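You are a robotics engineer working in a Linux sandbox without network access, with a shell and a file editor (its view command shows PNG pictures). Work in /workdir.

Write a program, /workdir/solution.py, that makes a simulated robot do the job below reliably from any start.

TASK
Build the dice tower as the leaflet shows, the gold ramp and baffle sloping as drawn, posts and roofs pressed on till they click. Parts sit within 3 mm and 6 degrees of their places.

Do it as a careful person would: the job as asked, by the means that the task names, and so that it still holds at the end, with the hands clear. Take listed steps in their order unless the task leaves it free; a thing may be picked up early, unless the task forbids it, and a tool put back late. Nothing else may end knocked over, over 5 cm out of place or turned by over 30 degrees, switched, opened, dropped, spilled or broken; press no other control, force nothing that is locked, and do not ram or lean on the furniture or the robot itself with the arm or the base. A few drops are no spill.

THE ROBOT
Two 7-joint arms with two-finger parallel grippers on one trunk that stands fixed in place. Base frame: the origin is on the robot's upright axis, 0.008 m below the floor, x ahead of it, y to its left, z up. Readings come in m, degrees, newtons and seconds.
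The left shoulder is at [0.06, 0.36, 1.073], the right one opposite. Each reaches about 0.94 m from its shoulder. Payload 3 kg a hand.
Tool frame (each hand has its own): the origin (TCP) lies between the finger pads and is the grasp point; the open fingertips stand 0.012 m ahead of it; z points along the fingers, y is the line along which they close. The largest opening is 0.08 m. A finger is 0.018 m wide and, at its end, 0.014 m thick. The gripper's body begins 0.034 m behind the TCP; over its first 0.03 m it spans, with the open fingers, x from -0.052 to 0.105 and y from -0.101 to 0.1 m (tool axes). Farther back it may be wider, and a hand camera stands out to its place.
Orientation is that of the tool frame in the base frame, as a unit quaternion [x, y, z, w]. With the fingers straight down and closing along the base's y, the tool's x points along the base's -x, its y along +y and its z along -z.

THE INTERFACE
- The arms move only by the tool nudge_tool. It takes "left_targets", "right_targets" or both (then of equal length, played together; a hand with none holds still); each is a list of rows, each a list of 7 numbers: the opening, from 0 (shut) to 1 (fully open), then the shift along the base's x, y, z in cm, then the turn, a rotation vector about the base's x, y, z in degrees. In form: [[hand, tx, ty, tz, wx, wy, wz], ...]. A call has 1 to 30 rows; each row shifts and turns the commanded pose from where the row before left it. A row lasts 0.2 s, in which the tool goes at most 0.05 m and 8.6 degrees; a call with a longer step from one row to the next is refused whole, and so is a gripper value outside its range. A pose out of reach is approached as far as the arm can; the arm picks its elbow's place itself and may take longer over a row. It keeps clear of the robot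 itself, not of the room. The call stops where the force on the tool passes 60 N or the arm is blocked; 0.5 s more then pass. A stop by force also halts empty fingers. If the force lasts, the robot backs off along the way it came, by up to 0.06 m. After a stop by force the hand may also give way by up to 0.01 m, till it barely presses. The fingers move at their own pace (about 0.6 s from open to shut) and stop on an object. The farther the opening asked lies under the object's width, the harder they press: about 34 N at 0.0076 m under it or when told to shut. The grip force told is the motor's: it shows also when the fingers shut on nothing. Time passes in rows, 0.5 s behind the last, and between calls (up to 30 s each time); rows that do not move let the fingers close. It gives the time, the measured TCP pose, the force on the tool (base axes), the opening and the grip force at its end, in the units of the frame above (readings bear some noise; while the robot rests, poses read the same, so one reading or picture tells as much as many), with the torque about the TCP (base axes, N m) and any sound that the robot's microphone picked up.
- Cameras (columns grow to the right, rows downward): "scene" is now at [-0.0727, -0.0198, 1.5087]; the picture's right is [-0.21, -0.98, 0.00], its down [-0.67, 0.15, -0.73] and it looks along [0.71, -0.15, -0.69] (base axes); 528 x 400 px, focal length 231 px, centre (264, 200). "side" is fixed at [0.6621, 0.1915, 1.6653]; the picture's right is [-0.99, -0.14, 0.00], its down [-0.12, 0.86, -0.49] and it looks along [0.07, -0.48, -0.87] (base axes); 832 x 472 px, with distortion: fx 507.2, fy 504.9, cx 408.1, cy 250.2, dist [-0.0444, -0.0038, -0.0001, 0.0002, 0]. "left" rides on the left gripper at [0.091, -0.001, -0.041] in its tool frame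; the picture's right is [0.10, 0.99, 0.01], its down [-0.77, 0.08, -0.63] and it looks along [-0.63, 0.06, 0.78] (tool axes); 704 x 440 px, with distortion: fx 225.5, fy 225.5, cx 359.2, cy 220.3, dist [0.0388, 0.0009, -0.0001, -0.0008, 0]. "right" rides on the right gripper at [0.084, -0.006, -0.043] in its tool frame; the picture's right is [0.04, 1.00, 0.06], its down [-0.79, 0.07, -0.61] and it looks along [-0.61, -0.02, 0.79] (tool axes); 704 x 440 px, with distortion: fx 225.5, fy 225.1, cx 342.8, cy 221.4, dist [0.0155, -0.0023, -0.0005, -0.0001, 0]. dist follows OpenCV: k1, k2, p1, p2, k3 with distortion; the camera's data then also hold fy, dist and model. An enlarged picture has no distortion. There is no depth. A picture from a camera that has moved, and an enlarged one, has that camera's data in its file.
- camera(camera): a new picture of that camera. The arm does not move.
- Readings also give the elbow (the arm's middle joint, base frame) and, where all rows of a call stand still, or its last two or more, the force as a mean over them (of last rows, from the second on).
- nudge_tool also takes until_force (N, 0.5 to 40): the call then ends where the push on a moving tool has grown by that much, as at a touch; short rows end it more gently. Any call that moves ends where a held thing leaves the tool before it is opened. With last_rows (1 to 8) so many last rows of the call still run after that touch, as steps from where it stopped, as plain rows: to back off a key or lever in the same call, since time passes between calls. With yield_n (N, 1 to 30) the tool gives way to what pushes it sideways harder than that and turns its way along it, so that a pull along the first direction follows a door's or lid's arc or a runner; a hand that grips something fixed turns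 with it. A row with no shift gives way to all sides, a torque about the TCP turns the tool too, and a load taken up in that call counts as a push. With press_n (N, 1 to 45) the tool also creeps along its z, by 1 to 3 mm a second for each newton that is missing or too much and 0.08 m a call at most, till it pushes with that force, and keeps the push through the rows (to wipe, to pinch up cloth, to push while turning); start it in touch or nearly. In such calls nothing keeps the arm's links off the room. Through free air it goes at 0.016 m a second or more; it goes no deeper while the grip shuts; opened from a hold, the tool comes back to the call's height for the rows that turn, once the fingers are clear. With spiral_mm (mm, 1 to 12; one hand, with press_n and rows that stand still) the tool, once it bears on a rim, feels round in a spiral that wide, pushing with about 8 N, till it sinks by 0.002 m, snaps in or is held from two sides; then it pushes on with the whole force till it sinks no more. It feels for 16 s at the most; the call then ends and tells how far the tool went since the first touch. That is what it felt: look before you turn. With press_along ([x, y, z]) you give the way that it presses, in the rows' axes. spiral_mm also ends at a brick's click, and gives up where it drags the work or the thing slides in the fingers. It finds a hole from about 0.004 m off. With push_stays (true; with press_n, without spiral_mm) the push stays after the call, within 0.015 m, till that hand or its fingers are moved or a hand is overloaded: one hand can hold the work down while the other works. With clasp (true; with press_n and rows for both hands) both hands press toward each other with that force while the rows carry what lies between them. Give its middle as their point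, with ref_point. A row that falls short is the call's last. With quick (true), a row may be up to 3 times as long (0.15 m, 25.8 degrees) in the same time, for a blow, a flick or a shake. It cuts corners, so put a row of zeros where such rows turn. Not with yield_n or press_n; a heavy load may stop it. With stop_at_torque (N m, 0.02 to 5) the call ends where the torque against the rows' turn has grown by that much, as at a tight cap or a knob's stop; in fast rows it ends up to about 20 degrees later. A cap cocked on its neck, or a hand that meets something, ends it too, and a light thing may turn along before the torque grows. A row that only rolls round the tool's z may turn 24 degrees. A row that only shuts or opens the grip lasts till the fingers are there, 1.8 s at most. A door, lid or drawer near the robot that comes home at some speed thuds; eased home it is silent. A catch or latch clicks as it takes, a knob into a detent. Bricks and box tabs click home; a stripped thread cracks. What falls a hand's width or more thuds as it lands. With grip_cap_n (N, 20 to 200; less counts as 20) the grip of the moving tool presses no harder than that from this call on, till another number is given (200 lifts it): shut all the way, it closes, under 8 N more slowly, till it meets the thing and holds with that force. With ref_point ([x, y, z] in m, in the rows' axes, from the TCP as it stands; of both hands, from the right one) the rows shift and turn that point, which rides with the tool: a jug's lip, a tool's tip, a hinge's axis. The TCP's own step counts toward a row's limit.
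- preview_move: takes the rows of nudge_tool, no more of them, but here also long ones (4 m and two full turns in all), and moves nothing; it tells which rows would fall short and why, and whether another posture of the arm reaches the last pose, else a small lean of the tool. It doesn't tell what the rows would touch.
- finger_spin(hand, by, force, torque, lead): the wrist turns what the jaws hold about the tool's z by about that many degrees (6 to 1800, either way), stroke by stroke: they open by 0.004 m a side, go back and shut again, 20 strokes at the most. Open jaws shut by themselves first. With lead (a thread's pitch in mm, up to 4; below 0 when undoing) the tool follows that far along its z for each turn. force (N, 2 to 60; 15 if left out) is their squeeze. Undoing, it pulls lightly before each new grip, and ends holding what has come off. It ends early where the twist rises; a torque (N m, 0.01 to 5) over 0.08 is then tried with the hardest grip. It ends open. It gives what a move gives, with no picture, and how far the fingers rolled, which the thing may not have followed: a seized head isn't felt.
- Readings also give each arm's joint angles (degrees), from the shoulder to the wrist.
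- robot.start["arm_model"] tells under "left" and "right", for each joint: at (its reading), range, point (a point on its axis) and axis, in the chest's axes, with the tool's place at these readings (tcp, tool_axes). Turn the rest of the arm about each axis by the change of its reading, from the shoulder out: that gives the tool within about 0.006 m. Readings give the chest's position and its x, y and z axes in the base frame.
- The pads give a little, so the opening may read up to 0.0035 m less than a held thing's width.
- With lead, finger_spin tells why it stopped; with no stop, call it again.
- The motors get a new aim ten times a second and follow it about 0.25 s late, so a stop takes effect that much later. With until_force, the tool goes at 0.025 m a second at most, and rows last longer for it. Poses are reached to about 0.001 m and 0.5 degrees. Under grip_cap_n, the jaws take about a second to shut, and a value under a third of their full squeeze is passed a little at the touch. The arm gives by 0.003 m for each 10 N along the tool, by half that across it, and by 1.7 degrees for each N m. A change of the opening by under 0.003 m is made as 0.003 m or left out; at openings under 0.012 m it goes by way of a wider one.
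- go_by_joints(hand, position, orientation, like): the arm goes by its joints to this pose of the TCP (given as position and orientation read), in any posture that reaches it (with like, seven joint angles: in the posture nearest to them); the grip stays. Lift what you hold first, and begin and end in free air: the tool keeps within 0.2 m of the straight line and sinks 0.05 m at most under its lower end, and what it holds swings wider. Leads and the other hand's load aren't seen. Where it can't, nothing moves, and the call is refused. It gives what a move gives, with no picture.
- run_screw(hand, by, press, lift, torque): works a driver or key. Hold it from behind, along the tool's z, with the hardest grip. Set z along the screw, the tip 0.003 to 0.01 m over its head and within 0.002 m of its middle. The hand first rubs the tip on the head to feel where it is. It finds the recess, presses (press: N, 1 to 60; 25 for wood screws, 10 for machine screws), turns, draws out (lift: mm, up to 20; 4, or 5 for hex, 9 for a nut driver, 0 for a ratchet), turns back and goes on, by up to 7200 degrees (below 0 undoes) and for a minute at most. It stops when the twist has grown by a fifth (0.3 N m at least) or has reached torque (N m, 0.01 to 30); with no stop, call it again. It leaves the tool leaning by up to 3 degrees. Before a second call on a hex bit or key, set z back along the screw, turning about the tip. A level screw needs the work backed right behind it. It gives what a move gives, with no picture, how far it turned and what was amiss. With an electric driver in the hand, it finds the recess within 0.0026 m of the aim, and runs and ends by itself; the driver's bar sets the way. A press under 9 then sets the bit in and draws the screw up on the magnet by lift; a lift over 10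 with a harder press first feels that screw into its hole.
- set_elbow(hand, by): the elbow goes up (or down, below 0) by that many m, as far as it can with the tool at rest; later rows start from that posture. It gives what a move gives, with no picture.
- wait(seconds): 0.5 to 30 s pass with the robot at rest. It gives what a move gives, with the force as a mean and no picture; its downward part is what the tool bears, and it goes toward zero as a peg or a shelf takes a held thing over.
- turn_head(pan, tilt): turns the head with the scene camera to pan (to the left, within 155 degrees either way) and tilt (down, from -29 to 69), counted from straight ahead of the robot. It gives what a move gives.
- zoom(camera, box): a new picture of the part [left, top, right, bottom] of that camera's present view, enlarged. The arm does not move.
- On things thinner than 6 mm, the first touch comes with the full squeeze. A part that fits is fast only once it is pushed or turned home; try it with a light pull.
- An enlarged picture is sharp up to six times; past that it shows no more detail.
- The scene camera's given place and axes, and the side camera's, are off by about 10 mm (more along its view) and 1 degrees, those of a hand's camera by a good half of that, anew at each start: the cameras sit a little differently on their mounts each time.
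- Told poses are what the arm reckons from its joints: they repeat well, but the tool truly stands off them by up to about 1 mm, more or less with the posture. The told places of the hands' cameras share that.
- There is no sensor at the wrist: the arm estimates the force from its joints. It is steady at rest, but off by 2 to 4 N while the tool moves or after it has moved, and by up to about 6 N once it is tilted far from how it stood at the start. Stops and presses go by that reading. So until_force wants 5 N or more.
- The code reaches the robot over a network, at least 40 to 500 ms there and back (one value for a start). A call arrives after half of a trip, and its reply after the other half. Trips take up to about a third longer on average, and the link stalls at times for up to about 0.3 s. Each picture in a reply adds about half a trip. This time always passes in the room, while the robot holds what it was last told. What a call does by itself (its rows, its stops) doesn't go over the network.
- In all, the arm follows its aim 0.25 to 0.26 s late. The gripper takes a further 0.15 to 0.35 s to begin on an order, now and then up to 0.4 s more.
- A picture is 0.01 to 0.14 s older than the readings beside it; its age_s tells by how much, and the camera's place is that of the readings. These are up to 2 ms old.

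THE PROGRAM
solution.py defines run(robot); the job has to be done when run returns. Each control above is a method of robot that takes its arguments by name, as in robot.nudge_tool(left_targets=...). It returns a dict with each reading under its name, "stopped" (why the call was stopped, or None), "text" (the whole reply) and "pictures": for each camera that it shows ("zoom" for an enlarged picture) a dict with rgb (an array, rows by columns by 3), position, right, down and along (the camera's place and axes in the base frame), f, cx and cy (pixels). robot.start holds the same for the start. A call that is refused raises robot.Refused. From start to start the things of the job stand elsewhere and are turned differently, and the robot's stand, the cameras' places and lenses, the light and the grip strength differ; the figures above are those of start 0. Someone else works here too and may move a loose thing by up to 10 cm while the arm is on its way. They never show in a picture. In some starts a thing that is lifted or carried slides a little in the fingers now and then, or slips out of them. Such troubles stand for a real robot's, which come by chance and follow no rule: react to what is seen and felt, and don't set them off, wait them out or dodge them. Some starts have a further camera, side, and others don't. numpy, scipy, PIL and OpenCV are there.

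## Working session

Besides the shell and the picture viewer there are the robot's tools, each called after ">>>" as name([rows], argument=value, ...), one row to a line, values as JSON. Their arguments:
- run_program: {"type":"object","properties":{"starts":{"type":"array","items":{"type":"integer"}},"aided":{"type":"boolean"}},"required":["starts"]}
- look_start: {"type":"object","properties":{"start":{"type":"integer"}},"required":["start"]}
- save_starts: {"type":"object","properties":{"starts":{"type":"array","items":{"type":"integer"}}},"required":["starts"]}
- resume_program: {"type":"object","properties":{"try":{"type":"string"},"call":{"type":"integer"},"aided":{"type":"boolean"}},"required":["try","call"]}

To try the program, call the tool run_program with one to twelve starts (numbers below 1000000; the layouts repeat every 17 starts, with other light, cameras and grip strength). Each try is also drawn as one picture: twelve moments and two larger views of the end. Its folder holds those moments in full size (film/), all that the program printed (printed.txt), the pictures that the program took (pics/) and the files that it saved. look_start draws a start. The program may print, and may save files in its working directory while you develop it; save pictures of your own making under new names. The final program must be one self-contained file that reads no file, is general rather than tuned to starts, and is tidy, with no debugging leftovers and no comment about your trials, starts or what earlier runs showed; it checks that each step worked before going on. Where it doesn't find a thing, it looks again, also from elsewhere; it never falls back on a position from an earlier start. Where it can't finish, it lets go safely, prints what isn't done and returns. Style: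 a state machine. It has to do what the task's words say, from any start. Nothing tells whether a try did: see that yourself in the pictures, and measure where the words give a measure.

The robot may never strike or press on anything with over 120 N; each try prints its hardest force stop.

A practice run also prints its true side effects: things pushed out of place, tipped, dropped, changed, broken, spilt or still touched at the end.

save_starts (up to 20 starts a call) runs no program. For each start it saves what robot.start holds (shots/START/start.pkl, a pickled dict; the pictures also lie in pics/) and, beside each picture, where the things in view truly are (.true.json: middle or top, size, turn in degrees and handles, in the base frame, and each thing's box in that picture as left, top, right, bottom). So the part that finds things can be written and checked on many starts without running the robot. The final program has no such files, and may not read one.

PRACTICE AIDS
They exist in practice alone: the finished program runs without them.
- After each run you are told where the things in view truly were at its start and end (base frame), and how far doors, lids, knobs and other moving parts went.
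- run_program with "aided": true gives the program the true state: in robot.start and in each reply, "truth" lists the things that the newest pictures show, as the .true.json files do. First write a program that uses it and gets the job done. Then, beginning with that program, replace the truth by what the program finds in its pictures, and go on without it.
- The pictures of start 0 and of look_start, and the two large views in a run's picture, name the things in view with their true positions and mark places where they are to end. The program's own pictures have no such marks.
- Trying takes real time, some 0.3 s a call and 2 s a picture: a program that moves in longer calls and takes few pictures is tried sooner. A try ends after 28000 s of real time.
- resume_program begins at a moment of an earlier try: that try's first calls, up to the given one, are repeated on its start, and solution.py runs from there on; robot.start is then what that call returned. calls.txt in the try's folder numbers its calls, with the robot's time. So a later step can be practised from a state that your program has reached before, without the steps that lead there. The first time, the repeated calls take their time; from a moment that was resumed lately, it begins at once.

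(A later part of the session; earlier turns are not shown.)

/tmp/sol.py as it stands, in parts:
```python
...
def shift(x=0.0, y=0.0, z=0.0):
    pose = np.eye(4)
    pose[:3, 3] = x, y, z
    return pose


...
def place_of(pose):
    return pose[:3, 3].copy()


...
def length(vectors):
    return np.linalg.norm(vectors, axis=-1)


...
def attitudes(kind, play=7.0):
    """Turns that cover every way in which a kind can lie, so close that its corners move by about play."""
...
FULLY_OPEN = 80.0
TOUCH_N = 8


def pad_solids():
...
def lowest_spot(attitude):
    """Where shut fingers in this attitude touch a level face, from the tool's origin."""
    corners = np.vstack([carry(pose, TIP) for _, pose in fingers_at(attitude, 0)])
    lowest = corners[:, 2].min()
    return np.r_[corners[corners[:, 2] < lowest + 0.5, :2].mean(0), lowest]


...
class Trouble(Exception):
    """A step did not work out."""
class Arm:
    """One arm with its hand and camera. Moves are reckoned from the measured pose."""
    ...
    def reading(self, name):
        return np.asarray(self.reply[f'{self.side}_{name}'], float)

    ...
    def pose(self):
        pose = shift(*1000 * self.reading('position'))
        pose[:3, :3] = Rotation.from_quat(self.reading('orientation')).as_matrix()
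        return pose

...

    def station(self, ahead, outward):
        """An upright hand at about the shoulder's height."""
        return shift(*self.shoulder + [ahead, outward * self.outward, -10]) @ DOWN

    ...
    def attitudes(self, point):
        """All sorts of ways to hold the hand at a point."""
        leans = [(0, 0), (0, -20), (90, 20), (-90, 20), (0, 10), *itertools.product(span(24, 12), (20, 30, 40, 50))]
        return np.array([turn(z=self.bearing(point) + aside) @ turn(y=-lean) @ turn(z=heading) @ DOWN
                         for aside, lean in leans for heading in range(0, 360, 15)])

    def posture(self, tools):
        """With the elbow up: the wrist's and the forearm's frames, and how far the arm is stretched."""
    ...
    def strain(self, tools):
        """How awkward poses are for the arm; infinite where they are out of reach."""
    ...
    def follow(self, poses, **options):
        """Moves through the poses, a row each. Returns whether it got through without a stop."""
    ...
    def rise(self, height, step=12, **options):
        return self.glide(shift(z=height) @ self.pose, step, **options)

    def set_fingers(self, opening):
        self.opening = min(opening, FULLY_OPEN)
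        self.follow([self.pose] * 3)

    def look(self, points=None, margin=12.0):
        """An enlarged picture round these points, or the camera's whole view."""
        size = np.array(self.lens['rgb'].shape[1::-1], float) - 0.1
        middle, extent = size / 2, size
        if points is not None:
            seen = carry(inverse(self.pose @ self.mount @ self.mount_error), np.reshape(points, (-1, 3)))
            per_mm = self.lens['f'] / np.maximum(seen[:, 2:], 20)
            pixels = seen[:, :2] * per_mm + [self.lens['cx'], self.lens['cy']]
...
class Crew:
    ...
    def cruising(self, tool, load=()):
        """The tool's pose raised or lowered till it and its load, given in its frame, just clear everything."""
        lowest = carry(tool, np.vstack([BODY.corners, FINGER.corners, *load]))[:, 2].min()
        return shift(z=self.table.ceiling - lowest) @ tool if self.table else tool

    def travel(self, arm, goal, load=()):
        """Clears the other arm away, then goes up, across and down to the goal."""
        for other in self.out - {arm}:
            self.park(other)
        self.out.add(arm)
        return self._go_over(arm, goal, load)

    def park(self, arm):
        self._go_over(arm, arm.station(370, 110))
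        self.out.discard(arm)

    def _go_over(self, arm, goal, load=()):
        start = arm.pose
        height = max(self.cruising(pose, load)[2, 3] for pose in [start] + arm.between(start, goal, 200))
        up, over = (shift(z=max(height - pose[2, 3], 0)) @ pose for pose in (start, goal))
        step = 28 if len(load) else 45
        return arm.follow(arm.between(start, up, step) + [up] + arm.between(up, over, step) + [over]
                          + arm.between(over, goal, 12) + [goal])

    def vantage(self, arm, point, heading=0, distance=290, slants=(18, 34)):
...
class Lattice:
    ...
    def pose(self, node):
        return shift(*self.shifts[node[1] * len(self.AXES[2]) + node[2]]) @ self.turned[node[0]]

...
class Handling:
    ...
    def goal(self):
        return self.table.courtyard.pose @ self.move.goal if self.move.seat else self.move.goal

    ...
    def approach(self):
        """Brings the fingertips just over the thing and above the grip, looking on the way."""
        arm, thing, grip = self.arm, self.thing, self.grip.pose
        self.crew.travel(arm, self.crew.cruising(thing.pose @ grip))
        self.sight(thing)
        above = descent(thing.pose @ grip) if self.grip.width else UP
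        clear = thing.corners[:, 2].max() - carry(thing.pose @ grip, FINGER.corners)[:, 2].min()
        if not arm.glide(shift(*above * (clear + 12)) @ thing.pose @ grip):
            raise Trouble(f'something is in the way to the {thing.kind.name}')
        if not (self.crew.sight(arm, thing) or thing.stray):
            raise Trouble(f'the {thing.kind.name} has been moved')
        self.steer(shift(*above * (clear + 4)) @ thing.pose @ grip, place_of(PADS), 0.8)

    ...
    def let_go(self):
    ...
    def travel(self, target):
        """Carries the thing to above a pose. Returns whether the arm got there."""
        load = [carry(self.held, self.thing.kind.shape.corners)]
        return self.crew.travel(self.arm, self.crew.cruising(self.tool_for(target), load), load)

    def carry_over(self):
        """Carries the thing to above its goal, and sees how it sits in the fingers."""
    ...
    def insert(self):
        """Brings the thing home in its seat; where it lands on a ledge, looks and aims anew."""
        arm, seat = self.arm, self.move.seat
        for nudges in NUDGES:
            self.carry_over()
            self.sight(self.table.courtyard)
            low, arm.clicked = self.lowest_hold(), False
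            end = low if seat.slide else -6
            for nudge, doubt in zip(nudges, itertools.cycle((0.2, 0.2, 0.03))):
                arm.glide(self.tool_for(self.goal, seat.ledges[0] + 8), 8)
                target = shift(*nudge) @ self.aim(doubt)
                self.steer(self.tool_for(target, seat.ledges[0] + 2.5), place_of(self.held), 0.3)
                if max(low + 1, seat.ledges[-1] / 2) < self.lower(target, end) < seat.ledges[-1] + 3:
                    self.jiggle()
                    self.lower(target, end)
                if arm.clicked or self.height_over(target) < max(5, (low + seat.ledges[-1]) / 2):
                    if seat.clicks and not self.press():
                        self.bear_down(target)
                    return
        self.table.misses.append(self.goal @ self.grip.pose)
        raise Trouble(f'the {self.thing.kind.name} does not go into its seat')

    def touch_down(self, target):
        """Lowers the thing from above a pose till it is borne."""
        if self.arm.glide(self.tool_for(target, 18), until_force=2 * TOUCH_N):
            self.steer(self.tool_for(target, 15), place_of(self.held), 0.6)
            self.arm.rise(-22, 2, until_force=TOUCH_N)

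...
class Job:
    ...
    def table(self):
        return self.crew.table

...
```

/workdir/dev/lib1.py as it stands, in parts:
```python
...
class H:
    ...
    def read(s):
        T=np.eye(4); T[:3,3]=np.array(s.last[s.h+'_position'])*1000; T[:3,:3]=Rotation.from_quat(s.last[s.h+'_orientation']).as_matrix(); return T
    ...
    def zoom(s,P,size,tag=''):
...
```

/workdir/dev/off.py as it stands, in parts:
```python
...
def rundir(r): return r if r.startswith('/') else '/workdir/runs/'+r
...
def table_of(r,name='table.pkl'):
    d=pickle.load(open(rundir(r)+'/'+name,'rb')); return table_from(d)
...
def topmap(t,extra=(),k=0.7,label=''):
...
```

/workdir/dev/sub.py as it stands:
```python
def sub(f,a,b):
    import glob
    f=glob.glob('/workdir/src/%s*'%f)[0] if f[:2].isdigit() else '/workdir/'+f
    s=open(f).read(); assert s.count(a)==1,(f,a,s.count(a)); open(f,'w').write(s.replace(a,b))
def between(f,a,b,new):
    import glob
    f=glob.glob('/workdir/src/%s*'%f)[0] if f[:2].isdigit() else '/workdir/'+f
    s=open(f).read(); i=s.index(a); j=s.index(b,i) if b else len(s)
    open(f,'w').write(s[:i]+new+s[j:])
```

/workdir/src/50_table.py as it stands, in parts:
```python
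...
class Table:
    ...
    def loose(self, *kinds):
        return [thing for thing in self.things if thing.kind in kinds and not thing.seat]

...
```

```bash
cd /workdir && tail -3 runs/032_start2017/printed.txt; grep -E "TROUBLE|FORCED|SEEK|thud" runs/032_start2017/log.txt | cut -c1-150 | head -50; for r in 2014 2015 2016 2018 2021 2024 2026; do echo $r; grep -E "TROUBLE|FORCED" runs/032_start$r/log.txt | sed 's/  */ /g' | cut -c1-100; done
```

```text
The tower is not finished: the roof is nowhere to be seen. Not fitted: roof, roof.
troubles 7 parts 17 calls 1885 secs 8695
[280  958s]    ! heard: thud
[293  986s] FORCED DROP plain wall
[296  992s]    carry_over TROUBLE the fingers do not hold the plain wall shares [0.83 0.78 0.74]
[296  992s] TROUBLE the fingers do not hold the plain wall
[328 1183s]   SEEK plain wall [715. 103. 921.] [715.1 102.6 747.1] yaw 1.7 tilt 0.0 vs truth [ 0.1 -0.4 -2.3] yaw 0.7 tilt 1/0.0
[574 2017s] FORCED DROP roof
[576 2021s]    ! heard: thud
[577 2022s]    carry_over TROUBLE the fingers do not hold the roof shares [0.94 0.93 0.92]
[577 2022s] TROUBLE the fingers do not hold the roof
[609 2326s]   SEEK roof [ 588. -268.  934.] [ 609.2 -259.6  758.9] yaw -94.6 tilt 90.0 
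[665 2865s]   SEEK roof [ 598. -280.  769.] [ 590.2 -267.2  747.1] yaw -85.6 tilt 0.0 
[772 3387s] TROUBLE the roof does not click
[804 3603s]   SEEK roof [605.  66. 879.] False 
[817 3671s]   SEEK roof [775.  66. 879.] False 
[830 3785s]   SEEK roof [690. 213. 879.] False 
[843 3897s]   SEEK roof [520. 213. 879.] False 
[870 4054s]   SEEK roof [520. -81. 879.] [609.2  52.1 778.8] yaw -157.7 tilt 115.4 
[914 4286s] TROUBLE the roof does not click
[946 4422s]   SEEK roof [598.  65. 878.] [603.6   0.7 770.8] yaw 172.9 tilt 114.7 
[978 4547s]   SEEK roof [615.  36. 771.] [609.   15.  771.4] yaw -57.5 tilt 117.4 
[1002 4674s]    ! heard: thud, thud, thud
[1022 4745s]   SEEK roof [ 597. -140.  769.] False 
[1035 4804s]   SEEK roof [ 767. -140.  769.] False 
[1048 4855s]   SEEK roof [682.   7. 769.] False 
[1061 4910s]   SEEK roof [512.   7. 769.] False 
[1074 4988s]   SEEK roof [ 512. -287.  769.] False 
[1087 5051s]   SEEK roof [ 682. -287.  769.] False 
[1100 5120s]   SEEK roof [ 927. -140.  769.] False 
[1114 5198s]   SEEK roof [883.  25. 769.] False 
[1128 5262s]   SEEK roof [762. 146. 769.] False 
[1141 5333s]   SEEK roof [597. 190. 769.] False 
[1155 5403s]   SEEK roof [ 597. -470.  769.] False 
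[1168 5464s]   SEEK roof [ 762. -426.  769.] False 
[1181 5536s]   SEEK roof [ 883. -305.  769.] False 
[1183 5559s]   SEEK roof [1087. -140.  769.] False 
[1183 5559s]   SEEK roof [1058.   28.  769.] False 
[1196 5605s]   SEEK roof [973. 175. 769.] False 
[1209 5664s]   SEEK roof [842. 284. 769.] False 
[1222 5727s]   SEEK roof [682. 343. 769.] False 
[1235 5782s]   SEEK roof [512. 343. 769.] False 
[1249 5847s]   SEEK roof [ 512. -622.  769.] False 
[1262 5897s]   SEEK roof [ 682. -622.  769.] False 
[1275 5947s]   SEEK roof [ 842. -564.  769.] False 
[1288 5998s]   SEEK roof [ 973. -455.  769.] False 
[1297 6037s]   SEEK roof [1058. -307.  769.] False 
[1297 6037s] TROUBLE the roof is nowhere to be seen
[1314 6111s]   SEEK roof [ 597. -140.  769.] False 
[1327 6171s]   SEEK roof [ 767. -140.  769.] False 
[1340 6250s]   SEEK roof [682.   7. 769.] False 
[1353 6309s]   SEEK roof [512.   7. 769.] False 
2014
[ 91 516s] TROUBLE the ramp has been moved
[311 1431s] FORCED DROP plain wall
[315 1436s] carry_over TROUBLE the fingers do not hold the plain wall shares [0.68 0.66 0.65]
[315 1436s] TROUBLE the fingers do not hold the plain wall
[594 2384s] FORCED DROP crown
[597 2387s] carry_over TROUBLE the fingers do not hold the crown shares [0.84 0.83 0.82]
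[597 2387s] TROUBLE the fingers do not hold the crown
[753 3164s] carry_over TROUBLE the fingers do not hold the roof shares [0.83 0.83 0.8 ]
[753 3164s] TROUBLE the fingers do not hold the roof
2015
[ 96 450s] FORCED DROP ramp
[ 99 454s] carry_over TROUBLE the fingers do not hold the ramp shares [0.75 0.75 0.75]
[ 99 454s] TROUBLE the fingers do not hold the ramp
[437 1625s] FORCED DROP window wall
[441 1629s] carry_over TROUBLE the fingers do not hold the window wall shares [0.82 0.81 0.46]
[441 1629s] TROUBLE the fingers do not hold the window wall
2016
[181 666s] FORCED DROP post
[184 670s] carry_over TROUBLE the fingers do not hold the post shares [0.89 0.7 0.66]
[184 670s] TROUBLE the fingers do not hold the post
[532 1813s] FORCED DROP window wall
[535 1816s] carry_over TROUBLE the fingers do not hold the window wall shares [0.97 0.92 0.92]
[535 1816s] TROUBLE the fingers do not hold the window wall
2018
[115 521s] carry_over TROUBLE the fingers do not hold the ramp shares [0.85 0.85 0.84]
[115 521s] TROUBLE the fingers do not hold the ramp
[203 991s] FORCED DROP post
[207 999s] carry_over TROUBLE the fingers do not hold the post shares [0.88 0.66 0.64]
[207 999s] TROUBLE the fingers do not hold the post
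[624 2914s] FORCED DROP window wall
[627 2917s] carry_over TROUBLE the fingers do not hold the window wall shares [0.71 0.43 0.33]
[627 2917s] TROUBLE the fingers do not hold the window wall
[683 3213s] grasp TROUBLE the fingers do not hold the window wall shares [0.94 0.68 0.56]
[683 3213s] TROUBLE the fingers do not hold the window wall
2021
[ 88 444s] grasp TROUBLE the courtyard has been moved shares [0.17 0.12 0.11]
[ 88 444s] TROUBLE the courtyard has been moved
[190 763s] carry_over TROUBLE the fingers do not hold the post shares [0.88 0.76 0.73]
[190 763s] TROUBLE the fingers do not hold the post
[413 1829s] FORCED DROP plain wall
[416 1832s] carry_over TROUBLE the fingers do not hold the plain wall shares [0.75 0.62 0.57]
[416 1832s] TROUBLE the fingers do not hold the plain wall
[649 3009s] FORCED DROP window wall
[653 3017s] carry_over TROUBLE the fingers do not hold the window wall shares [0.76 0.75 0.49]
[653 3017s] TROUBLE the fingers do not hold the window wall
2024
[332 1200s] FORCED DROP baffle
[335 1204s] carry_over TROUBLE the fingers do not hold the baffle shares [0.84 0.84 0.45]
[335 1204s] TROUBLE the fingers do not hold the baffle
[445 1795s] FORCED DROP window wall
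[448 1798s] carry_over TROUBLE the fingers do not hold the window wall shares [0.75 0.68 0.43]
[448 1798s] TROUBLE the fingers do not hold the window wall
2026
[393 1303s] FORCED DROP baffle
[396 1307s] carry_over TROUBLE the fingers do not hold the baffle shares [0.97 0.97 0.51]
[396 1307s] TROUBLE the fingers do not hold the baffle
[611 2145s] FORCED DROP roof
[615 2153s] carry_over TROUBLE the fingers do not hold the roof shares [0.89 0.87 0.85]
[615 2153s] TROUBLE the fingers do not hold the roof
```

```bash
cd /workdir && sed -n 1,242p src/70_planner.py; sed -n 15,120p src/20_kit.py
```

```text
# ---------------------------------------------------------------- planning

CRAMPED = np.array([np.inf, 8, 2, 0])
BLOCKED = 500.0
NEIGHBOURHOOD = 330.0


@dataclass
class Move:
    """A thing's way to a goal, which for a seat lies in the courtyard's frame.

    With a path the thing is slid through those poses. Without an arm there is no direct way.
    """
    cost: float
    thing: Thing
    seat: Seat = None
    arm: Arm = None
    grip: Grip = None
    goal: np.ndarray = None
    path: list = None


def cost_of(moves):
    return sum(move.cost for move in moves)


def between_pads(shape, tools, opening):
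    """A shape's middle and width along the closing line, for tools that are given in its frame.

    Each comes four times: for the pads as they stand, a little to either side and a little drawn back.
    """
    starts = carry(tools, grid(np.linspace(-11, 11, 10), [0], [*np.arange(-5, 11, 2.5), 12])).reshape(-1, 10, 8, 3)
    ends = np.full((2, *starts.shape[:-1]), -99.0)
    for planes in shape.planes:
        enter, leave = chord(planes, starts, tools[:, None, None, :3, 1])
        ends = np.where(enter.clip(-opening / 2) < leave.clip(max=opening / 2), np.maximum(ends, [-enter, leave]), ends)
    windows = ends[:, :, 1:-1], ends[:, :, :-2], ends[:, :, 2:], ends[:, :, 1:-1, :-2]
    left, right = np.stack([window.max((2, 3)) for window in windows], -1)
    return (right - left) / 2, right + left


def descent(tool):
    """The way from a grip to one millimetre higher, with the fingers sliding along their faces."""
    closing = tool[:3, 1]
    return (UP - closing * closing[2]) / (1 - closing[2] ** 2)


class Planner:
    """Chooses arms, grips and seats for the things on a table. With anyhow, rescue grips and all rests count too."""

    def __init__(self, arms, table, anyhow=False):
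        self.arms, self.table, self.anyhow = arms, table, anyhow

    def terrain(self, without=(), extra=()):
        return Terrain(self.table.all_but(*without) + list(extra), self.table.level)

    def efforts(self, tools, opening, terrain, lift, slide=0.0):
        """For each arm, what it costs to bring the hand down to these poses from so much higher."""
        costs = np.array([np.where(arm.strain(shift(z=lift) @ tools) < np.inf, arm.strain(tools), np.inf)
                          for arm in self.arms])
        for arm, row in zip(self.arms, costs):
            rises = terrain.rises(arm, tools[row < np.inf], opening)
            row[row < np.inf] += CRAMPED[(rises <= slide).sum(1)] + (rises * (rises <= slide)).max(1) / 40
        for miss in self.table.misses:
            costs += 200 * (length(carry(tools, FINGER.corners) - carry(miss, FINGER.corners)).max(-1) < 8)
        return costs

    def holds(self, kind, pose, terrain, slide=0.0):
        """What it costs to hold a part in this pose, for each arm, grip and turn of the part."""
        tools = pose @ kind.tools
        tools[[grip.shallow for grip in kind.grips], :, 2, 3] += 3
        lift = self.table.ceiling - carry(pose, kind.shape.corners)[:, 2].min()
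        usable = (abs(tools[..., 2, 1]) < 0.5) & (tools[..., 2, 2] < -0.45)
        usable[kind.usual:] &= self.anyhow
        openings = np.array([[grip.opening] for grip in kind.grips])
        costs = np.full((len(self.arms), *usable.shape), np.inf)
        for opening in np.unique(openings):
            chosen = usable & (openings == opening)
            costs[:, chosen] = self.efforts(tools[chosen], opening, terrain, lift, slide)
        return costs + 20 * tools[..., 2, 1] ** 2

    def join(self, thing, taking, pose, leaving, seat=None):
        """The cheapest move with one grip for both taking a thing and leaving it in this pose."""
        kind = thing.kind
        totals = taking.min(2) + leaving.min(2) + kind.costs
        a, g = np.unravel_index(totals.argmin(), totals.shape)
        if totals[a, g] > BLOCKED:
            return Move(BLOCKED, thing, seat)
        first, last = kind.turns[taking[a, g].argmin()], kind.turns[leaving[a, g].argmin()]
        grip = replace(kind.grips[g], pose=first @ kind.grips[g].pose)
        return Move(totals[a, g], thing, seat, self.arms[a], grip, pose @ last @ inverse(first))

    def seated(self, seat):
        return Thing(seat.kind, self.table.courtyard.pose @ seat.pose, seat)

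    def direct(self, thing, taking, seat, terrain):
        """The move straight to a seat, unless a stop on the table seems better."""
        leaving = self.holds(thing.kind, self.seated(seat).pose, terrain, seat.slide)
        by_relay = min(thing.kind.relay + min(taking.min(), 25) + leaving.min(), BLOCKED)
        move = self.join(thing, taking, seat.pose, leaving, seat)
        return move if move.cost < by_relay else Move(by_relay, thing, seat)

    def step(self, first=None):
        """The moves of the leaflet's current step, for each seat to begin with; the handiest parts go first."""
        seats = self.table.open_seats()
        kind = seats[0].kind
        order, taking = [], {}
        for _ in seats:
            rising = [self.seated(seat) for seat in seats if order]
            left = [thing for thing in self.table.loose(kind) if thing not in order]
            for thing in left:
                taking[thing] = self.holds(kind, thing.pose, self.terrain(order + [thing], rising))
            order.append(first if first in left else min(left, key=lambda thing: taking[thing].min()))

        @functools.cache
        def ways(filled):
            if len(filled) == len(seats):
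                return [[]]
            thing = order[len(filled)]
            terrain = self.terrain(order[:len(filled) + 1], map(self.seated, filled))
            return [[self.direct(thing, taking[thing], seat, terrain)] + min(ways(filled | {seat}), key=cost_of)
                    for seat in seats if seat not in filled]

        return ways(frozenset())

    def rehearse(self, site):
        """All the moves that are left, if the courtyard stood at this site."""
        table, moves = self.table.copy(), []
        table.put_courtyard(site)
        while table.open_seats():
            for move in min(Planner(self.arms, table).step(), key=cost_of):
                move.thing.seat = move.seat
                moves.append(move)
            table.put_courtyard(site)
        return moves

    def spots(self, radius, terrain, keep_free):
        """Roomy places within easy reach, well apart from each other and outside the (middle, radius) circles."""
        table = self.table
        across = carry(inverse(table.front), corners_of(table.things))[:, 1]
        points = carry(table.front, grid(np.arange(radius + 20, 300, 10), np.arange(across.min(), across.max(), 10), [0]))
        room = terrain.distances().take(terrain.cells(points)) - radius
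        for middle, berth in keep_free:
            room = np.minimum(room, length((points - middle)[:, :2]) - berth - radius)
        reaches = np.array([length((points - arm.shoulder)[:, :2]) for arm in self.arms])
        merit = np.minimum(room, 70) + 20 * (reaches < 740).sum(0)
        chosen = []
        for k in np.argsort(-merit):
            if room[k] > 12 and reaches[:, k].min() < 760 and all(length(points[k] - spot) > 60 for spot in chosen):
                chosen.append(points[k])
        return chosen[:8 if self.anyhow else 14]

    def stops(self, thing, terrain, keep_free):
        """Yields poses to leave a thing in on the table, with the costs of leaving it so and of taking it again.

        A thing that is let go with a small tilt rights itself.
        """
        kind = thing.kind
        radius = kind.shape.radius if self.anyhow else length(kind.shape.corners[:, :2]).max()
        spots = self.spots(radius, terrain, keep_free)
        for spot, rest in itertools.product(spots, kind.rests if self.anyhow else kind.rests[:1]):
            tilt = tilt_of(rest)
            for yaw in range(0, 360 if tilt > 1 else 360 // len(kind.turns), 30):
                place = shift(*spot) @ turn(z=yaw)
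                leaving = self.holds(kind, place @ rest, terrain, 8 * (tilt > 45))
                again = self.holds(kind, place @ (rest if tilt > 45 else kind.rests[0]), terrain) if tilt > 1 else leaving
                yield place @ rest, leaving + length((spot - thing.middle)[:2]) / 300 + tilt / 3 * (tilt < 45), again

    def route(self, thing, ends=(), keep_free=()):
        """The first move on a thing's best way to one of the ends, which are seats with what each costs later on.

        On the way it may be left on the table and gripped anew. With no ends it stays there.
        """
        kind, terrain = thing.kind, self.terrain([thing])
        taking = self.holds(kind, thing.pose, terrain)
        stops = list(self.stops(thing, terrain, keep_free)) if taking.min() < np.inf else []
        finals = [(seat.pose, self.holds(kind, self.seated(seat).pose, terrain, seat.slide) + later, seat)
                  for seat, later in ends]
        goals = finals
        for _ in range(4 if ends else 1):
            onward = np.min([leaving.min(2) for _, leaving, _ in goals] or [0], axis=0) + kind.costs
            goals = finals + [(pose, leaving + kind.relay + (again.min(2) + onward).min(), None) for pose, leaving, again in stops]
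        return min((self.join(thing, taking, *goal) for goal in goals), key=lambda move: move.cost,
                   default=Move(BLOCKED, thing))

    def ease(self, kind, pose, terrain):
        return (self.holds(kind, pose, terrain).min(2) + kind.costs).min()

    def straight_ways(self, thing, terrain):
        """Free paths over the table, each with what it costs to go it and to grip the thing at its end."""
        room, front = terrain.distances(), self.table.front
        foot = carry(thing.pose, thing.kind.shape.points)
        least = np.clip(room.take(terrain.cells(foot)).min() - 1.2, -3, 4)
        for direction in ring(1, 0, sides=20) @ front[:3, :3].T:
            path = [thing.pose]
            for distance in range(10, 270, 10):
                there, path = foot + direction * distance, path + [shift(*direction * distance) @ thing.pose]
                if room.take(terrain.cells(there)).min() <= least or carry(inverse(front), there.mean(0))[0] < 30:
                    break
                if distance % 20 == 0:
                    cost = self.ease(thing.kind, path[-1], terrain)
                    yield cost + distance / 30, path
                    if cost < 1:
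                        break

    def winding_ways(self, thing, terrain):
        """The same for paths that may turn, and brush the racks."""
        loose = [other for other in self.table.all_but(thing) if other.kind.grips and not other.rack]
        lattice = Lattice(self, thing, least_room=-3, movable=loose, moving_toll=np.inf, farthest=10)
        middles = lattice.places(thing.kind.shape.middle)
        reach = np.min([length((middles - arm.shoulder)[:, :2]) for arm in self.arms], axis=0)
        room = np.minimum(terrain.distances().take(terrain.cells(middles)), 40)
        effort = np.where(lattice.way < 650, lattice.way / 100, np.inf)
        for node in lattice.least_of(effort.ravel() + np.maximum(reach - 720, 0) / 10 - room / 2, 12):
            yield self.ease(thing.kind, lattice.pose(node), terrain) + effort[node], lattice.path(node)

    def drag(self, thing):
        """The move in which a fingertip draws a thing that is hard to grip to where that is easier."""
        terrain = self.terrain([thing])
        best, now = Move(BLOCKED, thing), self.ease(thing.kind, thing.pose, terrain)
        if now < 7 or not thing.tops or not (self.anyhow or thing.stands):
            return best
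        ways = (self.winding_ways if self.anyhow else self.straight_ways)(thing, terrain)
        ways = sorted((way for way in ways if way[0] < now - 3), key=lambda way: way[0])
        footprint = thing.footprint[:, :2].astype(np.float32)
        for arm, (top, risk) in itertools.product(self.arms, thing.tops):
            grips = inverse(thing.pose) @ [shift(*top - lowest_spot(each)) @ each for each in arm.attitudes(top)]
            for cost, path in ways:
                borne_at = top + 0.7 * (top[2] - self.table.level) * unit(place_of(path[-1]) - place_of(path[0]))
                if thing.stands and cv2.pointPolygonTest(footprint, borne_at[:2], False) <= 0:
                    continue
                efforts = np.full(len(grips), cost + risk)
                for pose in path:
                    left = efforts < best.cost
                    here = Planner([arm], self.table).efforts(pose @ grips[left], 0, terrain, 120)[0]
                    efforts[left] = np.maximum(efforts[left], cost + risk + here)
                if efforts.min() < best.cost:
                    best = Move(efforts.min(), thing, None, arm, Grip(grips[efforts.argmin()], 0, 0), path[-1], path)
        return best

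@dataclass(eq=False)
class Grip:
    """The tool's pose in a part's frame, the width there, and how much less this grip is liked.

    In a shallow grip the fingertips stand on what the part lies on. In a rough
    one the part may shift as the fingers close, so it is only carried off.
    """
    pose: np.ndarray
    width: float
    cost: float
    shallow: bool = False
    rough: bool = False

    @property
    def opening(self):
        return max(self.width + 9, 15.0)


class Kind:
    """A sort of part.

    Its turns leave it looking the same. It is gripped by its holds, and when
    it has fallen by its rescues too. Its rests are how it can be let go on the
    table, upright first, and relay is what such a stop costs. By its tops a
    fingertip can draw it along while it stands.
    """

    def __init__(self, name, colour, scale, solids, marks=(), turns=1, holds=(), rescues=(), tips=((0, 0),), pale=(),
                 tops=(), relay=12.0):
        self.name, self.colour, self.scale, self.relay = name, colour, scale, relay
        self.tops = [(np.multiply(point, scale), cost) for point, cost in tops]
        self.shape = Shape([*solids, *pale], marks, scale)
        self.pale = [Shape([solid], (), scale) for solid in pale]
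        self.turns = [turn(z=360 * k / turns) for k in range(turns)]
        self.grips = [grip for hold in holds for grip in self._grips(*hold)]
        self.usual = len(self.grips)
        self.grips += [grip for hold in rescues for grip in self._grips(*hold)
                       if BODY.distance(carry(inverse(grip.pose), self.shape.points[::5])).min() > 4]
        self.costs = np.array([grip.cost for grip in self.grips])
        self.tools = np.array([[twist @ grip.pose for twist in self.turns] for grip in self.grips])
        self.rests = [self.lying(turn(*tip)) for tip in tips]

    def _grips(self, point, headings, leans, width, cost, shallow=False):
        for heading, lean in itertools.product(headings, leans):
            pose = shift(*np.multiply(point, self.scale)) @ turn(z=heading) @ turn(y=-lean) @ DOWN @ shift(z=-PAD_MIDDLE)
            if shallow:
                side = np.sign(lean)
                beyond = (side * carry(pose, TIP)[:, 0]).max() - (side * self.shape.corners[:, 0]).max()
                pose = shift(-side * (beyond + 0.5)) @ pose
            yield Grip(pose, width * self.scale, cost, shallow)

    def lying(self, attitude):
        """The pose in this attitude with the middle over the origin and the lowest corner at its height."""
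        x, y, _ = carry(attitude, self.shape.middle)
        return shift(-x, -y, -carry(attitude, self.shape.corners)[:, 2].min()) @ attitude


@dataclass(eq=False)
class Seat:
    """A part's place in the courtyard's frame.

    Ledges are the heights over that place at which a badly aimed part lands.
    From as high as slide the part is guided, and gets home by itself. A part
    that has to click has a neck, the height from which it is narrow.
    """
    kind: Kind
    pose: np.ndarray
    ledges: tuple
    slide: float
    neck: float

    @property
    def clicks(self):
        return self.neck > 0


class Kit:
    """The parts at the size that this kit has, and the leaflet's steps."""

    def __init__(self, scale):
        self.scale = scale
        self.courtyard = self._courtyard()
        self.ramp, self.baffle = self._ramp(), self._baffle()
        self.post, self.crown, self.roof = self._post(), self._crown(), self._roof()
        self.gate, self.plain, self.window = map(self._wall, ('gate wall', 'plain wall', 'window wall'))
        self.post_rack = Kind('post rack', 'warm', scale, [box(-93, 93, -18, 18, 0, 15)], turns=2)
        self.wall_rack = Kind('wall rack', 'warm', scale, [box(-88, 88, -42, 42, 0, 15)], turns=2)
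        self.leaflet = self._leaflet()
        sides = range(4)
        self.steps = [
            self._seats(self.ramp, (0, 0, -3), [0], [3]),
            self._seats(self.post, (CORNER, CORNER, -10), sides, [10], neck=115),
            self._seats(self.gate, (-CORNER, 0, 0), [0], [119, 105], slide=90),
            self._seats(self.plain, (-CORNER, 0, 0), [1, 2, 3], [119, 105], slide=90),
            self._seats(self.baffle, (0, 0, 50), [0], [69, 55], slide=8),
            self._seats(self.window, (-CORNER, 0, 54), sides, [65, 51], slide=36),
            self._seats(self.crown, (0, 0, 105), [0], [14]),
            self._seats(self.roof, (CORNER, CORNER, 110), sides, [9], neck=27)]
        self.parts = [step[0].kind for step in self.steps]

    def _seats(self, kind, place, sides, ledges, slide=0, neck=0):
        return [Seat(kind, turn(z=90 * side) @ shift(*np.multiply(place, self.scale)),
                     tuple(np.multiply(ledges, self.scale)), slide * self.scale, neck * self.scale) for side in sides]

    def _courtyard(self):
        """Its origin is the tower's middle on the plinth, with the lawn toward -x."""
```

```bash
cd /workdir && grep -n "def _ramp" -A14 src/20_kit.py; grep -n "def tops" -B2 -A14 src/50_table.py; cat > /tmp/a.py <<'E'
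exec(open('/workdir/dev/off.py').read())
t=table_of('032_start2013'); S=pickle.load(open(rundir('032_start2013')+'/states.pkl','rb')); d=S[max(S)]
class R: start=d['start']
for p in R.start['pictures'].values(): p['rgb']=np.zeros((440,704,3))
arms=[Arm(R,'right'),Arm(R,'left')]
ramp=t.loose(t.kit.ramp)[0]
print(ramp.pose[:3,3],[a.shoulder for a in arms])
for a in arms:
    for top,risk in ramp.tops:
        tools=np.array([shift(*top-lowest_spot(e))@e for e in a.attitudes(top)])
        st=a.posture(tools)[2]; k=st.argmin()
        print(a.side,top,length((top-a.shoulder)[:2]).round(),st.min().round(),np.degrees(np.arccos(-tools[k,2,2])).round(),(a.strain(tools)<np.inf).sum())
Image.fromarray(topmap(t)).save('/tmp/v.png')
E
python3 /tmp/a.py
```

```text
142:    def _ramp(self):
143-        wedge = prism([(-27, 0), (-27, 4.5), (17, 32), (27, 32), (27, 0)], -25, 25)
144-        holds = [((x, 0, z), (0, 180), span(48, 8), 50, cost)
145-                 for x, z, cost in ((12, 18, 0), (17, 28, 1.5), (0, 17, 2), (-10, 15, 6))]
146-        tops = [((22, 0, 32), 0), ((20, -17, 32), 5), ((20, 17, 32), 5)]
147-        rescues = [((x, y, z), (heading, heading + 180), span(175, 7), width, cost) for x, y, z, heading, width, cost in (
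148-            (12, 0, 16, 0, 50, 1), (0, 0, 10, 0, 50, 2), (0, -12, 4, 90, 54, 5), (0, 12, 4, 90, 54, 5))]
149-        return Kind('ramp', 'warm', self.scale, [wedge], holds=holds, rescues=rescues, tops=tops,
150-                    tips=((0, 0), (0, 25), (0, -25), (25, 0), (-25, 0), (0, 90)))
151-
152-    def _baffle(self):
153-        solids = [box(-43, -24, -28.2, 28.2, 0, 4), box(24, 43, -28.2, 28.2, 0, 4),
154-                  box(-24, 24, 24, 43, 0, 4), box(-24, 24, -43, -24, 0, 4),
155-                  prism([(-27, 0), (-27, 30), (-20, 30), (-1, 5), (-1, 0)], -24, 24)]
156-        holds = [((-13, 0, z), (0, 180), span(40, 5), 48, cost) for z, cost in ((17, 0), (23, 1))]
28-
29-    @property
30:    def tops(self):
31-        """The places by which a fingertip can draw the thing along, with how much less each is liked."""
32-        if self.stands:
33-            return [(carry(self.pose, point), cost) for point, cost in self.kind.tops]
34-        shape = self.kind.shape
35-        offsets = np.vstack([np.eye(3), -np.eye(3)]) * 0.35 * np.ptp(shape.corners, axis=0) @ self.pose[:2, :3].T
36-        tops = np.array([[*self.middle[:2] + offset, self.corners[:, 2].max()]
37-                         for offset in [0, *offsets[length(offsets) > 10]]])
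38-        return [(top, 0) for top in tops[shape.distance(carry(inverse(self.pose), tops)) < 3]]
39-
40-    @property
41-    def footprint(self):
42-        return self.corners[ConvexHull(self.corners[:, :2]).vertices]
43-
44-
[901.31 -23.26 741.49] [array([  59.9, -360. , 1073.1]), array([  59.9,  360. , 1073.1])]
right [920.75 -29.52 771.2 ] 922.0 737.0 50.0 0
right [914.15 -43.97 771.2 ] 911.0 726.0 50.0 0
right [923.82 -13.92 771.2 ] 931.0 745.0 50.0 0
left [920.75 -29.52 771.2 ] 945.0 759.0 50.0 0
left [914.15 -43.97 771.2 ] 945.0 759.0 50.0 0
left [923.82 -13.92 771.2 ] 941.0 755.0 50.0 0
```

View /tmp/v.png

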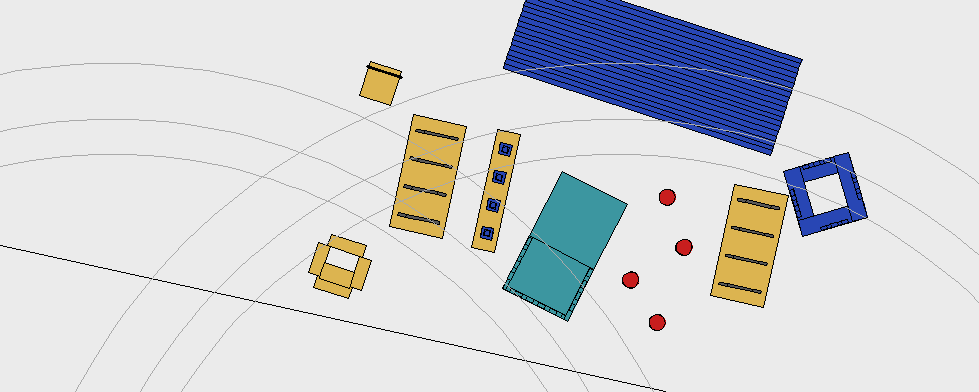

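```bash
cd /workdir && cat > /tmp/a.py <<'E'
import pickle,numpy as np
np.set_printoptions(suppress=True,precision=0,linewidth=200)
T=pickle.load(open('runs/032_start2012/trace.pkl','rb'))
for n in sorted(T):
    name,s,k,r=T[n]
    if n<4 or (n%20==0 and n<300) or n in(1,2,3):
        if 'right_joint angles' in r: print(n,np.array(r['right_position'])*1000,np.array(r['right_joint angles']),np.array(r['left_joint angles']))
S=pickle.load(open('shots/0/start.pkl','rb'))
print(S['arm_model']['right']['range'],S['arm_model']['left']['range'])
import glob
for f in sorted(glob.glob('shots/*/start.pkl'))[:17]:
    S=pickle.load(open(f,'rb')); print(f[6:9],np.array(S['right_joint angles'])[:3],np.array(S['left_joint angles'])[:3])
E
python3 /tmp/a.py; grep -n "class Counting" -A28 dev/hooks.py; grep -n "SHORT" -B6 -A6 dev/hooks.py
```

```text
10:class Counting:
11-    def __init__(s, r): s._r = r; s.start = r.start; s.Refused = r.Refused; s.truth = {}
12-    def __getattr__(s, n):
13-        def call(**k):
14-            out = getattr(s._r, n)(**k); _N[0] += 1
15-            side = 'left' if 'left_targets' in k or k.get('camera') == 'left' else 'right'
16-            _SAVE.setdefault('trace', {})[_N[0]] = (n, side, k, {a: b for a, b in out.items() if a.startswith(side) or a in ('clock', 'stopped')})
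17-            extra = [l for l in out['text'].split('\n') if l and not l.startswith(('stops so far', 'clock', 'left_', 'right_', 'chest', 'head ', 'left joints', 'right joints'))]
18-            if extra and n != 'zoom': log('   !', ' | '.join(extra)[:330].replace('the commanded pose now lies on the row\'s line, as far along as the tool got', ''))
19-            if n == 'zoom': _SAVE['truth'] = out.get('truth'); _SAVE['pic'] = out['pictures']['zoom']
20-            return out
21-        return call
22-def spy(owner, name, after):
23-    f = getattr(owner, name) if owner else globals()[name]
24-    static = owner and isinstance(owner.__dict__[name], staticmethod)
25-    def g(*a, **k):
26-        r = f(*a, **k); after(r, *a, **k); return r
27-    if owner: setattr(owner, name, staticmethod(g) if static else g)
28-    else: globals()[name] = g
29-def _look(v, arm, *a, **k):
30-    v.n = _N[0]; _SAVE['views'].append(dict(n=v.n, pose=v.pose, tool=arm.pose, width=arm.width, white=arm.white, side=arm.side, truth=_SAVE['truth'], f=v.focal, cx=v.centre[0] + .5, cy=v.centre[1] + .5, told=camera_pose(_SAVE['pic']),
31-        jpg=cv2.imencode('.jpg', np.asarray(_SAVE['pic']['rgb'], np.uint8)[..., ::-1], [cv2.IMWRITE_JPEG_QUALITY, 95, cv2.IMWRITE_JPEG_SAMPLING_FACTOR, cv2.IMWRITE_JPEG_SAMPLING_FACTOR_444])[1].tobytes()))
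32-spy(Arm, 'look', _look)
33-spy(Crew, 'calibrate', lambda r, c, arm: log('calibrated', arm.side, place_of(arm.mount_error), turn_between(np.eye(4), arm.mount_error), arm.white, 'f', arm.lens['f']))
34-spy(Crew, '_measure_courtyard', lambda r, c, kit, arm, *a: log('court', r, brief(c.table.courtyard.pose), 'scale %.4f level %.2f' % (c.table.kit.scale, c.table.level), place_of(arm.mount_error), turn_between(np.eye(4), arm.mount_error), _SAVE['shares']))
35-spy(None, 'adjust', lambda r, *a: _SAVE.update(shares=np.array([m.mean() for m in r[1]])))
36-spy(None, 'fits', lambda r, *a, **k: _SAVE.update(share=np.array([x[1] for x in r]), cm=[]))
37-spy(None, 'colour_match', lambda r, *a, **k: _SAVE['cm'].append(r))
38-spy(Crew, '_courtyard_at', lambda r, *a: log('court at', r[0] is not None and brief(r[0]), _SAVE.get('share')))
101-around(Handling, 'aim', lambda h, *a: _SAVE.update(refits=[]), _aimed)
102-around(Handling, 'steer', lambda *a: _N[0], lambda b, r, h, goal, p, tol: tol < 0.4 and log('  steered', _N[0] - b, carry(h.arm.pose, p) - carry(goal, p), turn_between(goal, h.arm.pose)))
103-def _followed(b, r, arm, poses, **k):
104-    h = _SAVE['job'].handling
105-    if k and h and h.held is not None and _SAVE.get('target') is not None:
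106-        log('  ', {a: b for a, b in k.items() if a != 'press_along'}, 'free' if r else 'STOP', 'at', six(inverse(_SAVE['target']) @ arm.pose @ h.held), 'F', arm.reading('contact_force'), 'w %.1f' % arm.width, 'CLICK' if arm.clicked else '')
107:    elif r and not k and length(place_of(arm.pose) - place_of(poses[-1])) > 5: log('   SHORT', place_of(arm.pose) - place_of(poses[-1]))
108-around(Arm, 'follow', lambda *a, **k: 0, _followed)
109-def say(m):
110-    if not m.arm: return '%s: none %.0f' % (m.thing.kind.name, m.cost)
111-    return '%s by %s width %.0f lean %+d cost %.1f %s' % (m.thing.kind.name, m.arm.side, m.grip.width, round(np.degrees(np.arcsin(-m.grip.pose[2, 0]))), m.cost, place_of(m.seat.pose).round() if m.seat else 'aside ' + brief(m.goal)) + (' ROUGH' if m.grip.rough else ' shallow' if m.grip.shallow else '')
112-spy(Sites, 'in_the_way', lambda r, s, p: len(p) > 1 and log('  path', len(p), brief(p[0]), '->', brief(p[-1])))
113-#, lambda r, j: len(j.path) > 1 and log('  path', len(j.path), 'aside' if j.hemmed_in else '', brief(j.path[0]), '->', brief(j.path[-1])))Traceback (most recent call last):
  File "/tmp/a.py", line 7, in <module>
    if 'right_joint angles' in r: print(n,np.array(r['right_position'])*1000,np.array(r['right_joint angles']),np.array(r['left_joint angles']))
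                                                                                                                        ~^^^^^^^^^^^^^^^^^^^^^
KeyError: 'left_joint angles'
```

```bash
cd /workdir && sed -i "s/,np.array(r\['left_joint angles'\]))$/)/" /tmp/a.py && sed -i "s/k.get('camera') == 'left' else/'left' in (k.get('camera'), k.get('hand')) else/" dev/hooks.py && python3 /tmp/a.py; grep -h SHORT runs/032_start20{14,15,16,18,21,24,26}/log.txt runs/02[4-7]*/log.txt | sed 's/.*SHORT//' | tr -d '[]' | awk '{d=sqrt($1*$1+$2*$2+$3*$3); if (d>8) print d}' | sort -n | tr '\n' ' '
```

```text
1 [ 430. -470. 1063.] [-13. -28.  -4. 148.  -2.  60. -15.]
80 [ 563. -324.  923.] [-39.   8.  43. 136.  -8.  39. -35.]
120 [ 675. -194.  988.] [  9.  20.   6. 104.  -3.  56.  33.]
140 [ 464. -490.  990.] [ -6. -15. -12. 148.  -4.  47. -75.]
160 [ 843. -303.  985.] [ 27.  45. -32.  75.  27.  52.  88.]
220 [ 566. -677.  990.] [ -16.   14.  -17.  114.    5.   53. -140.]
240 [ 837. -469.  990.] [  6.  57. -31.  48.  26.  80.  38.]
[[-164.0, 164.0], [-99.0, 99.0], [-164.0, 164.0], [6.0, 174.0], [-164.0, 164.0], [-33.0, 179.0], [-209.0, 119.0]] [[-164.0, 164.0], [-99.0, 99.0], [-164.0, 164.0], [6.0, 174.0], [-164.0, 164.0], [-33.0, 179.0], [-209.0, 119.0]]
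0/s [  2. -40.   0.] [28. 22.  6.]
1/s [  6. -19.   5.] [19. 12.  6.]
10/ [ 11. -14.   8.] [6. 8. 5.]
100 [-10. -16.   1.] [27.  3.  6.]
100 [  0. -14.   5.] [-34. -20.   0.]
100 [ -8. -34.  -0.] [-25. -21.   4.]
102 [-21. -33.   1.] [24. 28.  6.]
11/ [6. 9. 5.] [9. 9. 4.]
12/ [ -2. -11.   2.] [18. 13.  5.]
13/ [  2. -24.   4.] [ 20. -11.   6.]
14/ [  1. -24.   4.] [28.  9.  7.]
15/ [-3. -3.  0.] [22.  1.  7.]
16/ [-15. -19.   0.] [23. 32.  5.]
17/ [-19. -39.   2.] [29. 30.  5.]
18/ [ 4. -9.  4.] [-32. -20.   0.]
19/ [14.  6.  6.] [12. -6.  5.]
2/s [ 6. 12.  5.] [ 5.  5. -0.]
9.08342 14.8616 29.1056 
```

```bash
cd /workdir && cat > /tmp/a.py <<'E'
exec(open('/workdir/dev/sub.py').read())
sub('40',"TOUCH_N = 8\n","TOUCH_N = 8\nEASY_POSTURE = [0, -28, 0, 148, 0, 60, 0]\n")
sub('40','''    def station(self, ahead, outward):''','''    @property
    def wound_up(self):
        """Whether the upper arm is twisted so far that the elbow sinks and the joints come to their ends."""
        return abs(self.reading('joint angles')[2]) > 60

    def station(self, ahead, outward):''')
sub('40','''        self.follow([self.pose] * 3)

''','''        self.follow([self.pose] * 3)

    def unwind(self):
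        """Takes an easy posture with the hand where it is."""
        with contextlib.suppress(self.robot.Refused):
            self.reply = self.robot.go_by_joints(hand=self.side, position=self.reading('position').tolist(),
                                                 orientation=self.reading('orientation').tolist(), like=EASY_POSTURE)

''')
sub('60','''        """Clears the other arm away, then goes up, across and down to the goal."""
        for other in self.out - {arm}:
            self.park(other)
''','''        """Clears the other arm away, then goes up, across and down to the goal. Returns whether the arm got there."""
        for other in self.out - {arm}:
            self.park(other)
        if arm.wound_up and not load:
            self.park(arm)
''')
sub('60','''        self._go_over(arm, arm.station(370, 110))
''','''        if self._go_over(arm, arm.station(370, 110)) and arm.wound_up:
            arm.unwind()
''')
sub('60','''        step = 28 if len(load) else 45
        return arm.follow(arm.between(start, up, step) + [up] + arm.between(up, over, step) + [over]
                          + arm.between(over, goal, 12) + [goal])
''','''        step = 28 if load else 45
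        free = arm.follow(arm.between(start, up, step) + [up] + arm.between(up, over, step) + [over]
                          + arm.between(over, goal, 12) + [goal])
        return free and length(place_of(arm.pose) - place_of(goal)) < 35
''')
sub('80','''        self.crew.travel(arm, self.crew.cruising(thing.pose @ grip))
''','''        if not self.crew.travel(arm, self.crew.cruising(thing.pose @ grip)):
            self.table.misses.append(thing.pose @ grip)
            raise Trouble(f'the arm does not get to the {thing.kind.name}')
''')
sub('80','''        self.carry_over()
        self.touch_down(self.goal)
        self.let_go()
        self.thing.pose = self.goal
''','''        """Leaves the thing on the table. If it clings to a pad, it is gripped again and let go under a push."""
        self.carry_over()
        arm, held = self.arm, self.held
        for push in (0, 2, 4):
            self.held = held
            self.touch_down(self.goal)
            arm.rise(-push, 2)
            self.let_go()
            arm.set_fingers(0)
            if arm.width < 1:
                break
        arm.set_fingers(self.grip.opening)
        self.thing.pose = self.goal
''')
E
python3 /tmp/a.py; cat > /tmp/x_cling.py <<'E'
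def run(robot):
    import types
    pic = dict(position=[0,0,0], right=[1,0,0], along=[0,0,1], rgb=np.zeros((440,704,3)), f=200, cx=352, cy=220)
    r = types.SimpleNamespace(start={**robot.start, 'pictures': {'right': pic}, 'arm_model': {'right': {'point': [[0.06,-0.36,0]]}}, 'chest position': [0,0,1.073]}, nudge_tool=robot.nudge_tool)
    arm = Arm(r, 'right'); arm.opening = 33
    for push in (2, 4, 6):
        robot.zoom(camera='right', box=[250,150,450,275])
        arm.set_fingers(0); print('width', arm.width)
        if arm.width < 1: break
        arm.rise(777 - arm.pose[2,3], until_force=16); arm.rise(-22, 2, until_force=8); print(place_of(arm.pose))
        arm.rise(-push, 2); print(place_of(arm.pose), arm.reading('contact_force'))
        arm.set_fingers(33); arm.rise(12, 4); arm.rise(140)
    robot.zoom(camera='right', box=[0,0,703,439])
E
dev/build.sh /tmp/x_cling.py; cat dev/build.sh
```

```text
import ok 2.8
#!/bin/bash
# usage: build.sh runfile  (dev build)   |  build.sh final
cd /workdir
export OMP_NUM_THREADS=1 OPENBLAS_NUM_THREADS=1
if [ "$1" = final ]; then cat src/[0-9]*.py > /tmp/sol.py; else cat src/[0-9]*.py dev/hooks.py "$@" > /tmp/sol.py; fi
mkdir -p /tmp/t && cd /tmp/t && python3 -c "
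import time; t=time.time()
exec(open('/tmp/sol.py').read()); Kit(.96); print('import ok', round(time.time()-t,1))" && cp /tmp/sol.py /workdir/solution.py
```

>>> resume_program(try="032_start2012", call=88)

```text
start 2012: the program crashed; ended at 230 s after 2 calls; force stops 0; side effects: keep roof0 is still touched; picture: runs/033_start2012/film.png
truly, at the start (base frame, m): tower courtyard middle [0.728, -0.226, 0.761], turned -96.0 degrees; dice ramp middle [0.844, 0.102, 0.762], turned -86.0 degrees; gate wall middle [0.816, 0.019, 0.775], turned -96.0 degrees; window wall middle [0.73, 0.028, 0.775], turned -96.0 degrees; plain wall middle [0.771, -0.449, 0.775], turned 84.0 degrees; window wall middle [0.728, -0.444, 0.775], turned -96.0 degrees; plain wall middle [0.684, -0.44, 0.775], turned -96.0 degrees; window wall middle [0.86, 0.015, 0.775], turned 84.0 degrees; plain wall middle [0.814, -0.453, 0.775], turned 84.0 degrees; window wall middle [0.773, 0.023, 0.775], turned 84.0 degrees; dice baffle middle [0.73, 0.2, 0.761], turned -107.0 degrees; battlement crown middle [0.799, -0.568, 0.756], turned -115.0 degrees; grooved post middle [0.72, -0.072, 0.814], turned -96.0 degrees; grooved post middle [0.763, -0.076, 0.814], turned -96.0 degrees; grooved post middle [0.807, -0.08, 0.814], turned -96.0 degrees; grooved post middle [0.85, -0.085, 0.814], turned -96.0 degrees
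truly, at the end (base frame, m): tower courtyard middle [0.728, -0.226, 0.761], turned -96.0 degrees; dice ramp middle [0.844, 0.102, 0.762], turned -86.0 degrees; gate wall middle [0.816, 0.019, 0.775], turned -96.0 degrees; window wall middle [0.73, 0.028, 0.775], turned -96.0 degrees; plain wall middle [0.771, -0.449, 0.775], turned 84.0 degrees; window wall middle [0.728, -0.444, 0.775], turned -96.0 degrees; plain wall middle [0.684, -0.44, 0.775], turned -96.0 degrees; window wall middle [0.86, 0.015, 0.775], turned 84.0 degrees; plain wall middle [0.814, -0.453, 0.775], turned 84.0 degrees; window wall middle [0.773, 0.023, 0.775], turned 84.0 degrees; dice baffle middle [0.73, 0.2, 0.761], turned -107.0 degrees; battlement crown middle [0.799, -0.568, 0.756], turned -115.0 degrees; grooved post middle [0.72, -0.072, 0.814], turned -96.0 degrees; grooved post middle [0.763, -0.076, 0.814], turned -96.0 degrees; grooved post middle [0.807, -0.08, 0.814], turned -96.0 degrees; grooved post middle [0.85, -0.085, 0.814], turned -96.0 degrees
Traceback (most recent call last):
  File "solution.py", line 2583, in run
    arm.set_fingers(0); print('width', arm.width)
    ~~~~~~~~~~~~~~~^^^
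  File "solution.py", line 965, in set_fingers
    self.follow([self.pose] * 3)
    ~~~~~~~~~~~^^^^^^^^^^^^^^^^^
  File "solution.py", line 2540, in g
    after(b, r, *a, **k); return r
    ~~~~~^^^^^^^^^^^^^^^
  File "solution.py", line 2566, in _followed
    h = _SAVE['job'].handling
        ~~~~~^^^^^^^
KeyError: 'job'
```

```bash
cd /workdir && cat src/[0-9]*.py /tmp/x_cling.py > solution.py
```

```text
(no output)
```

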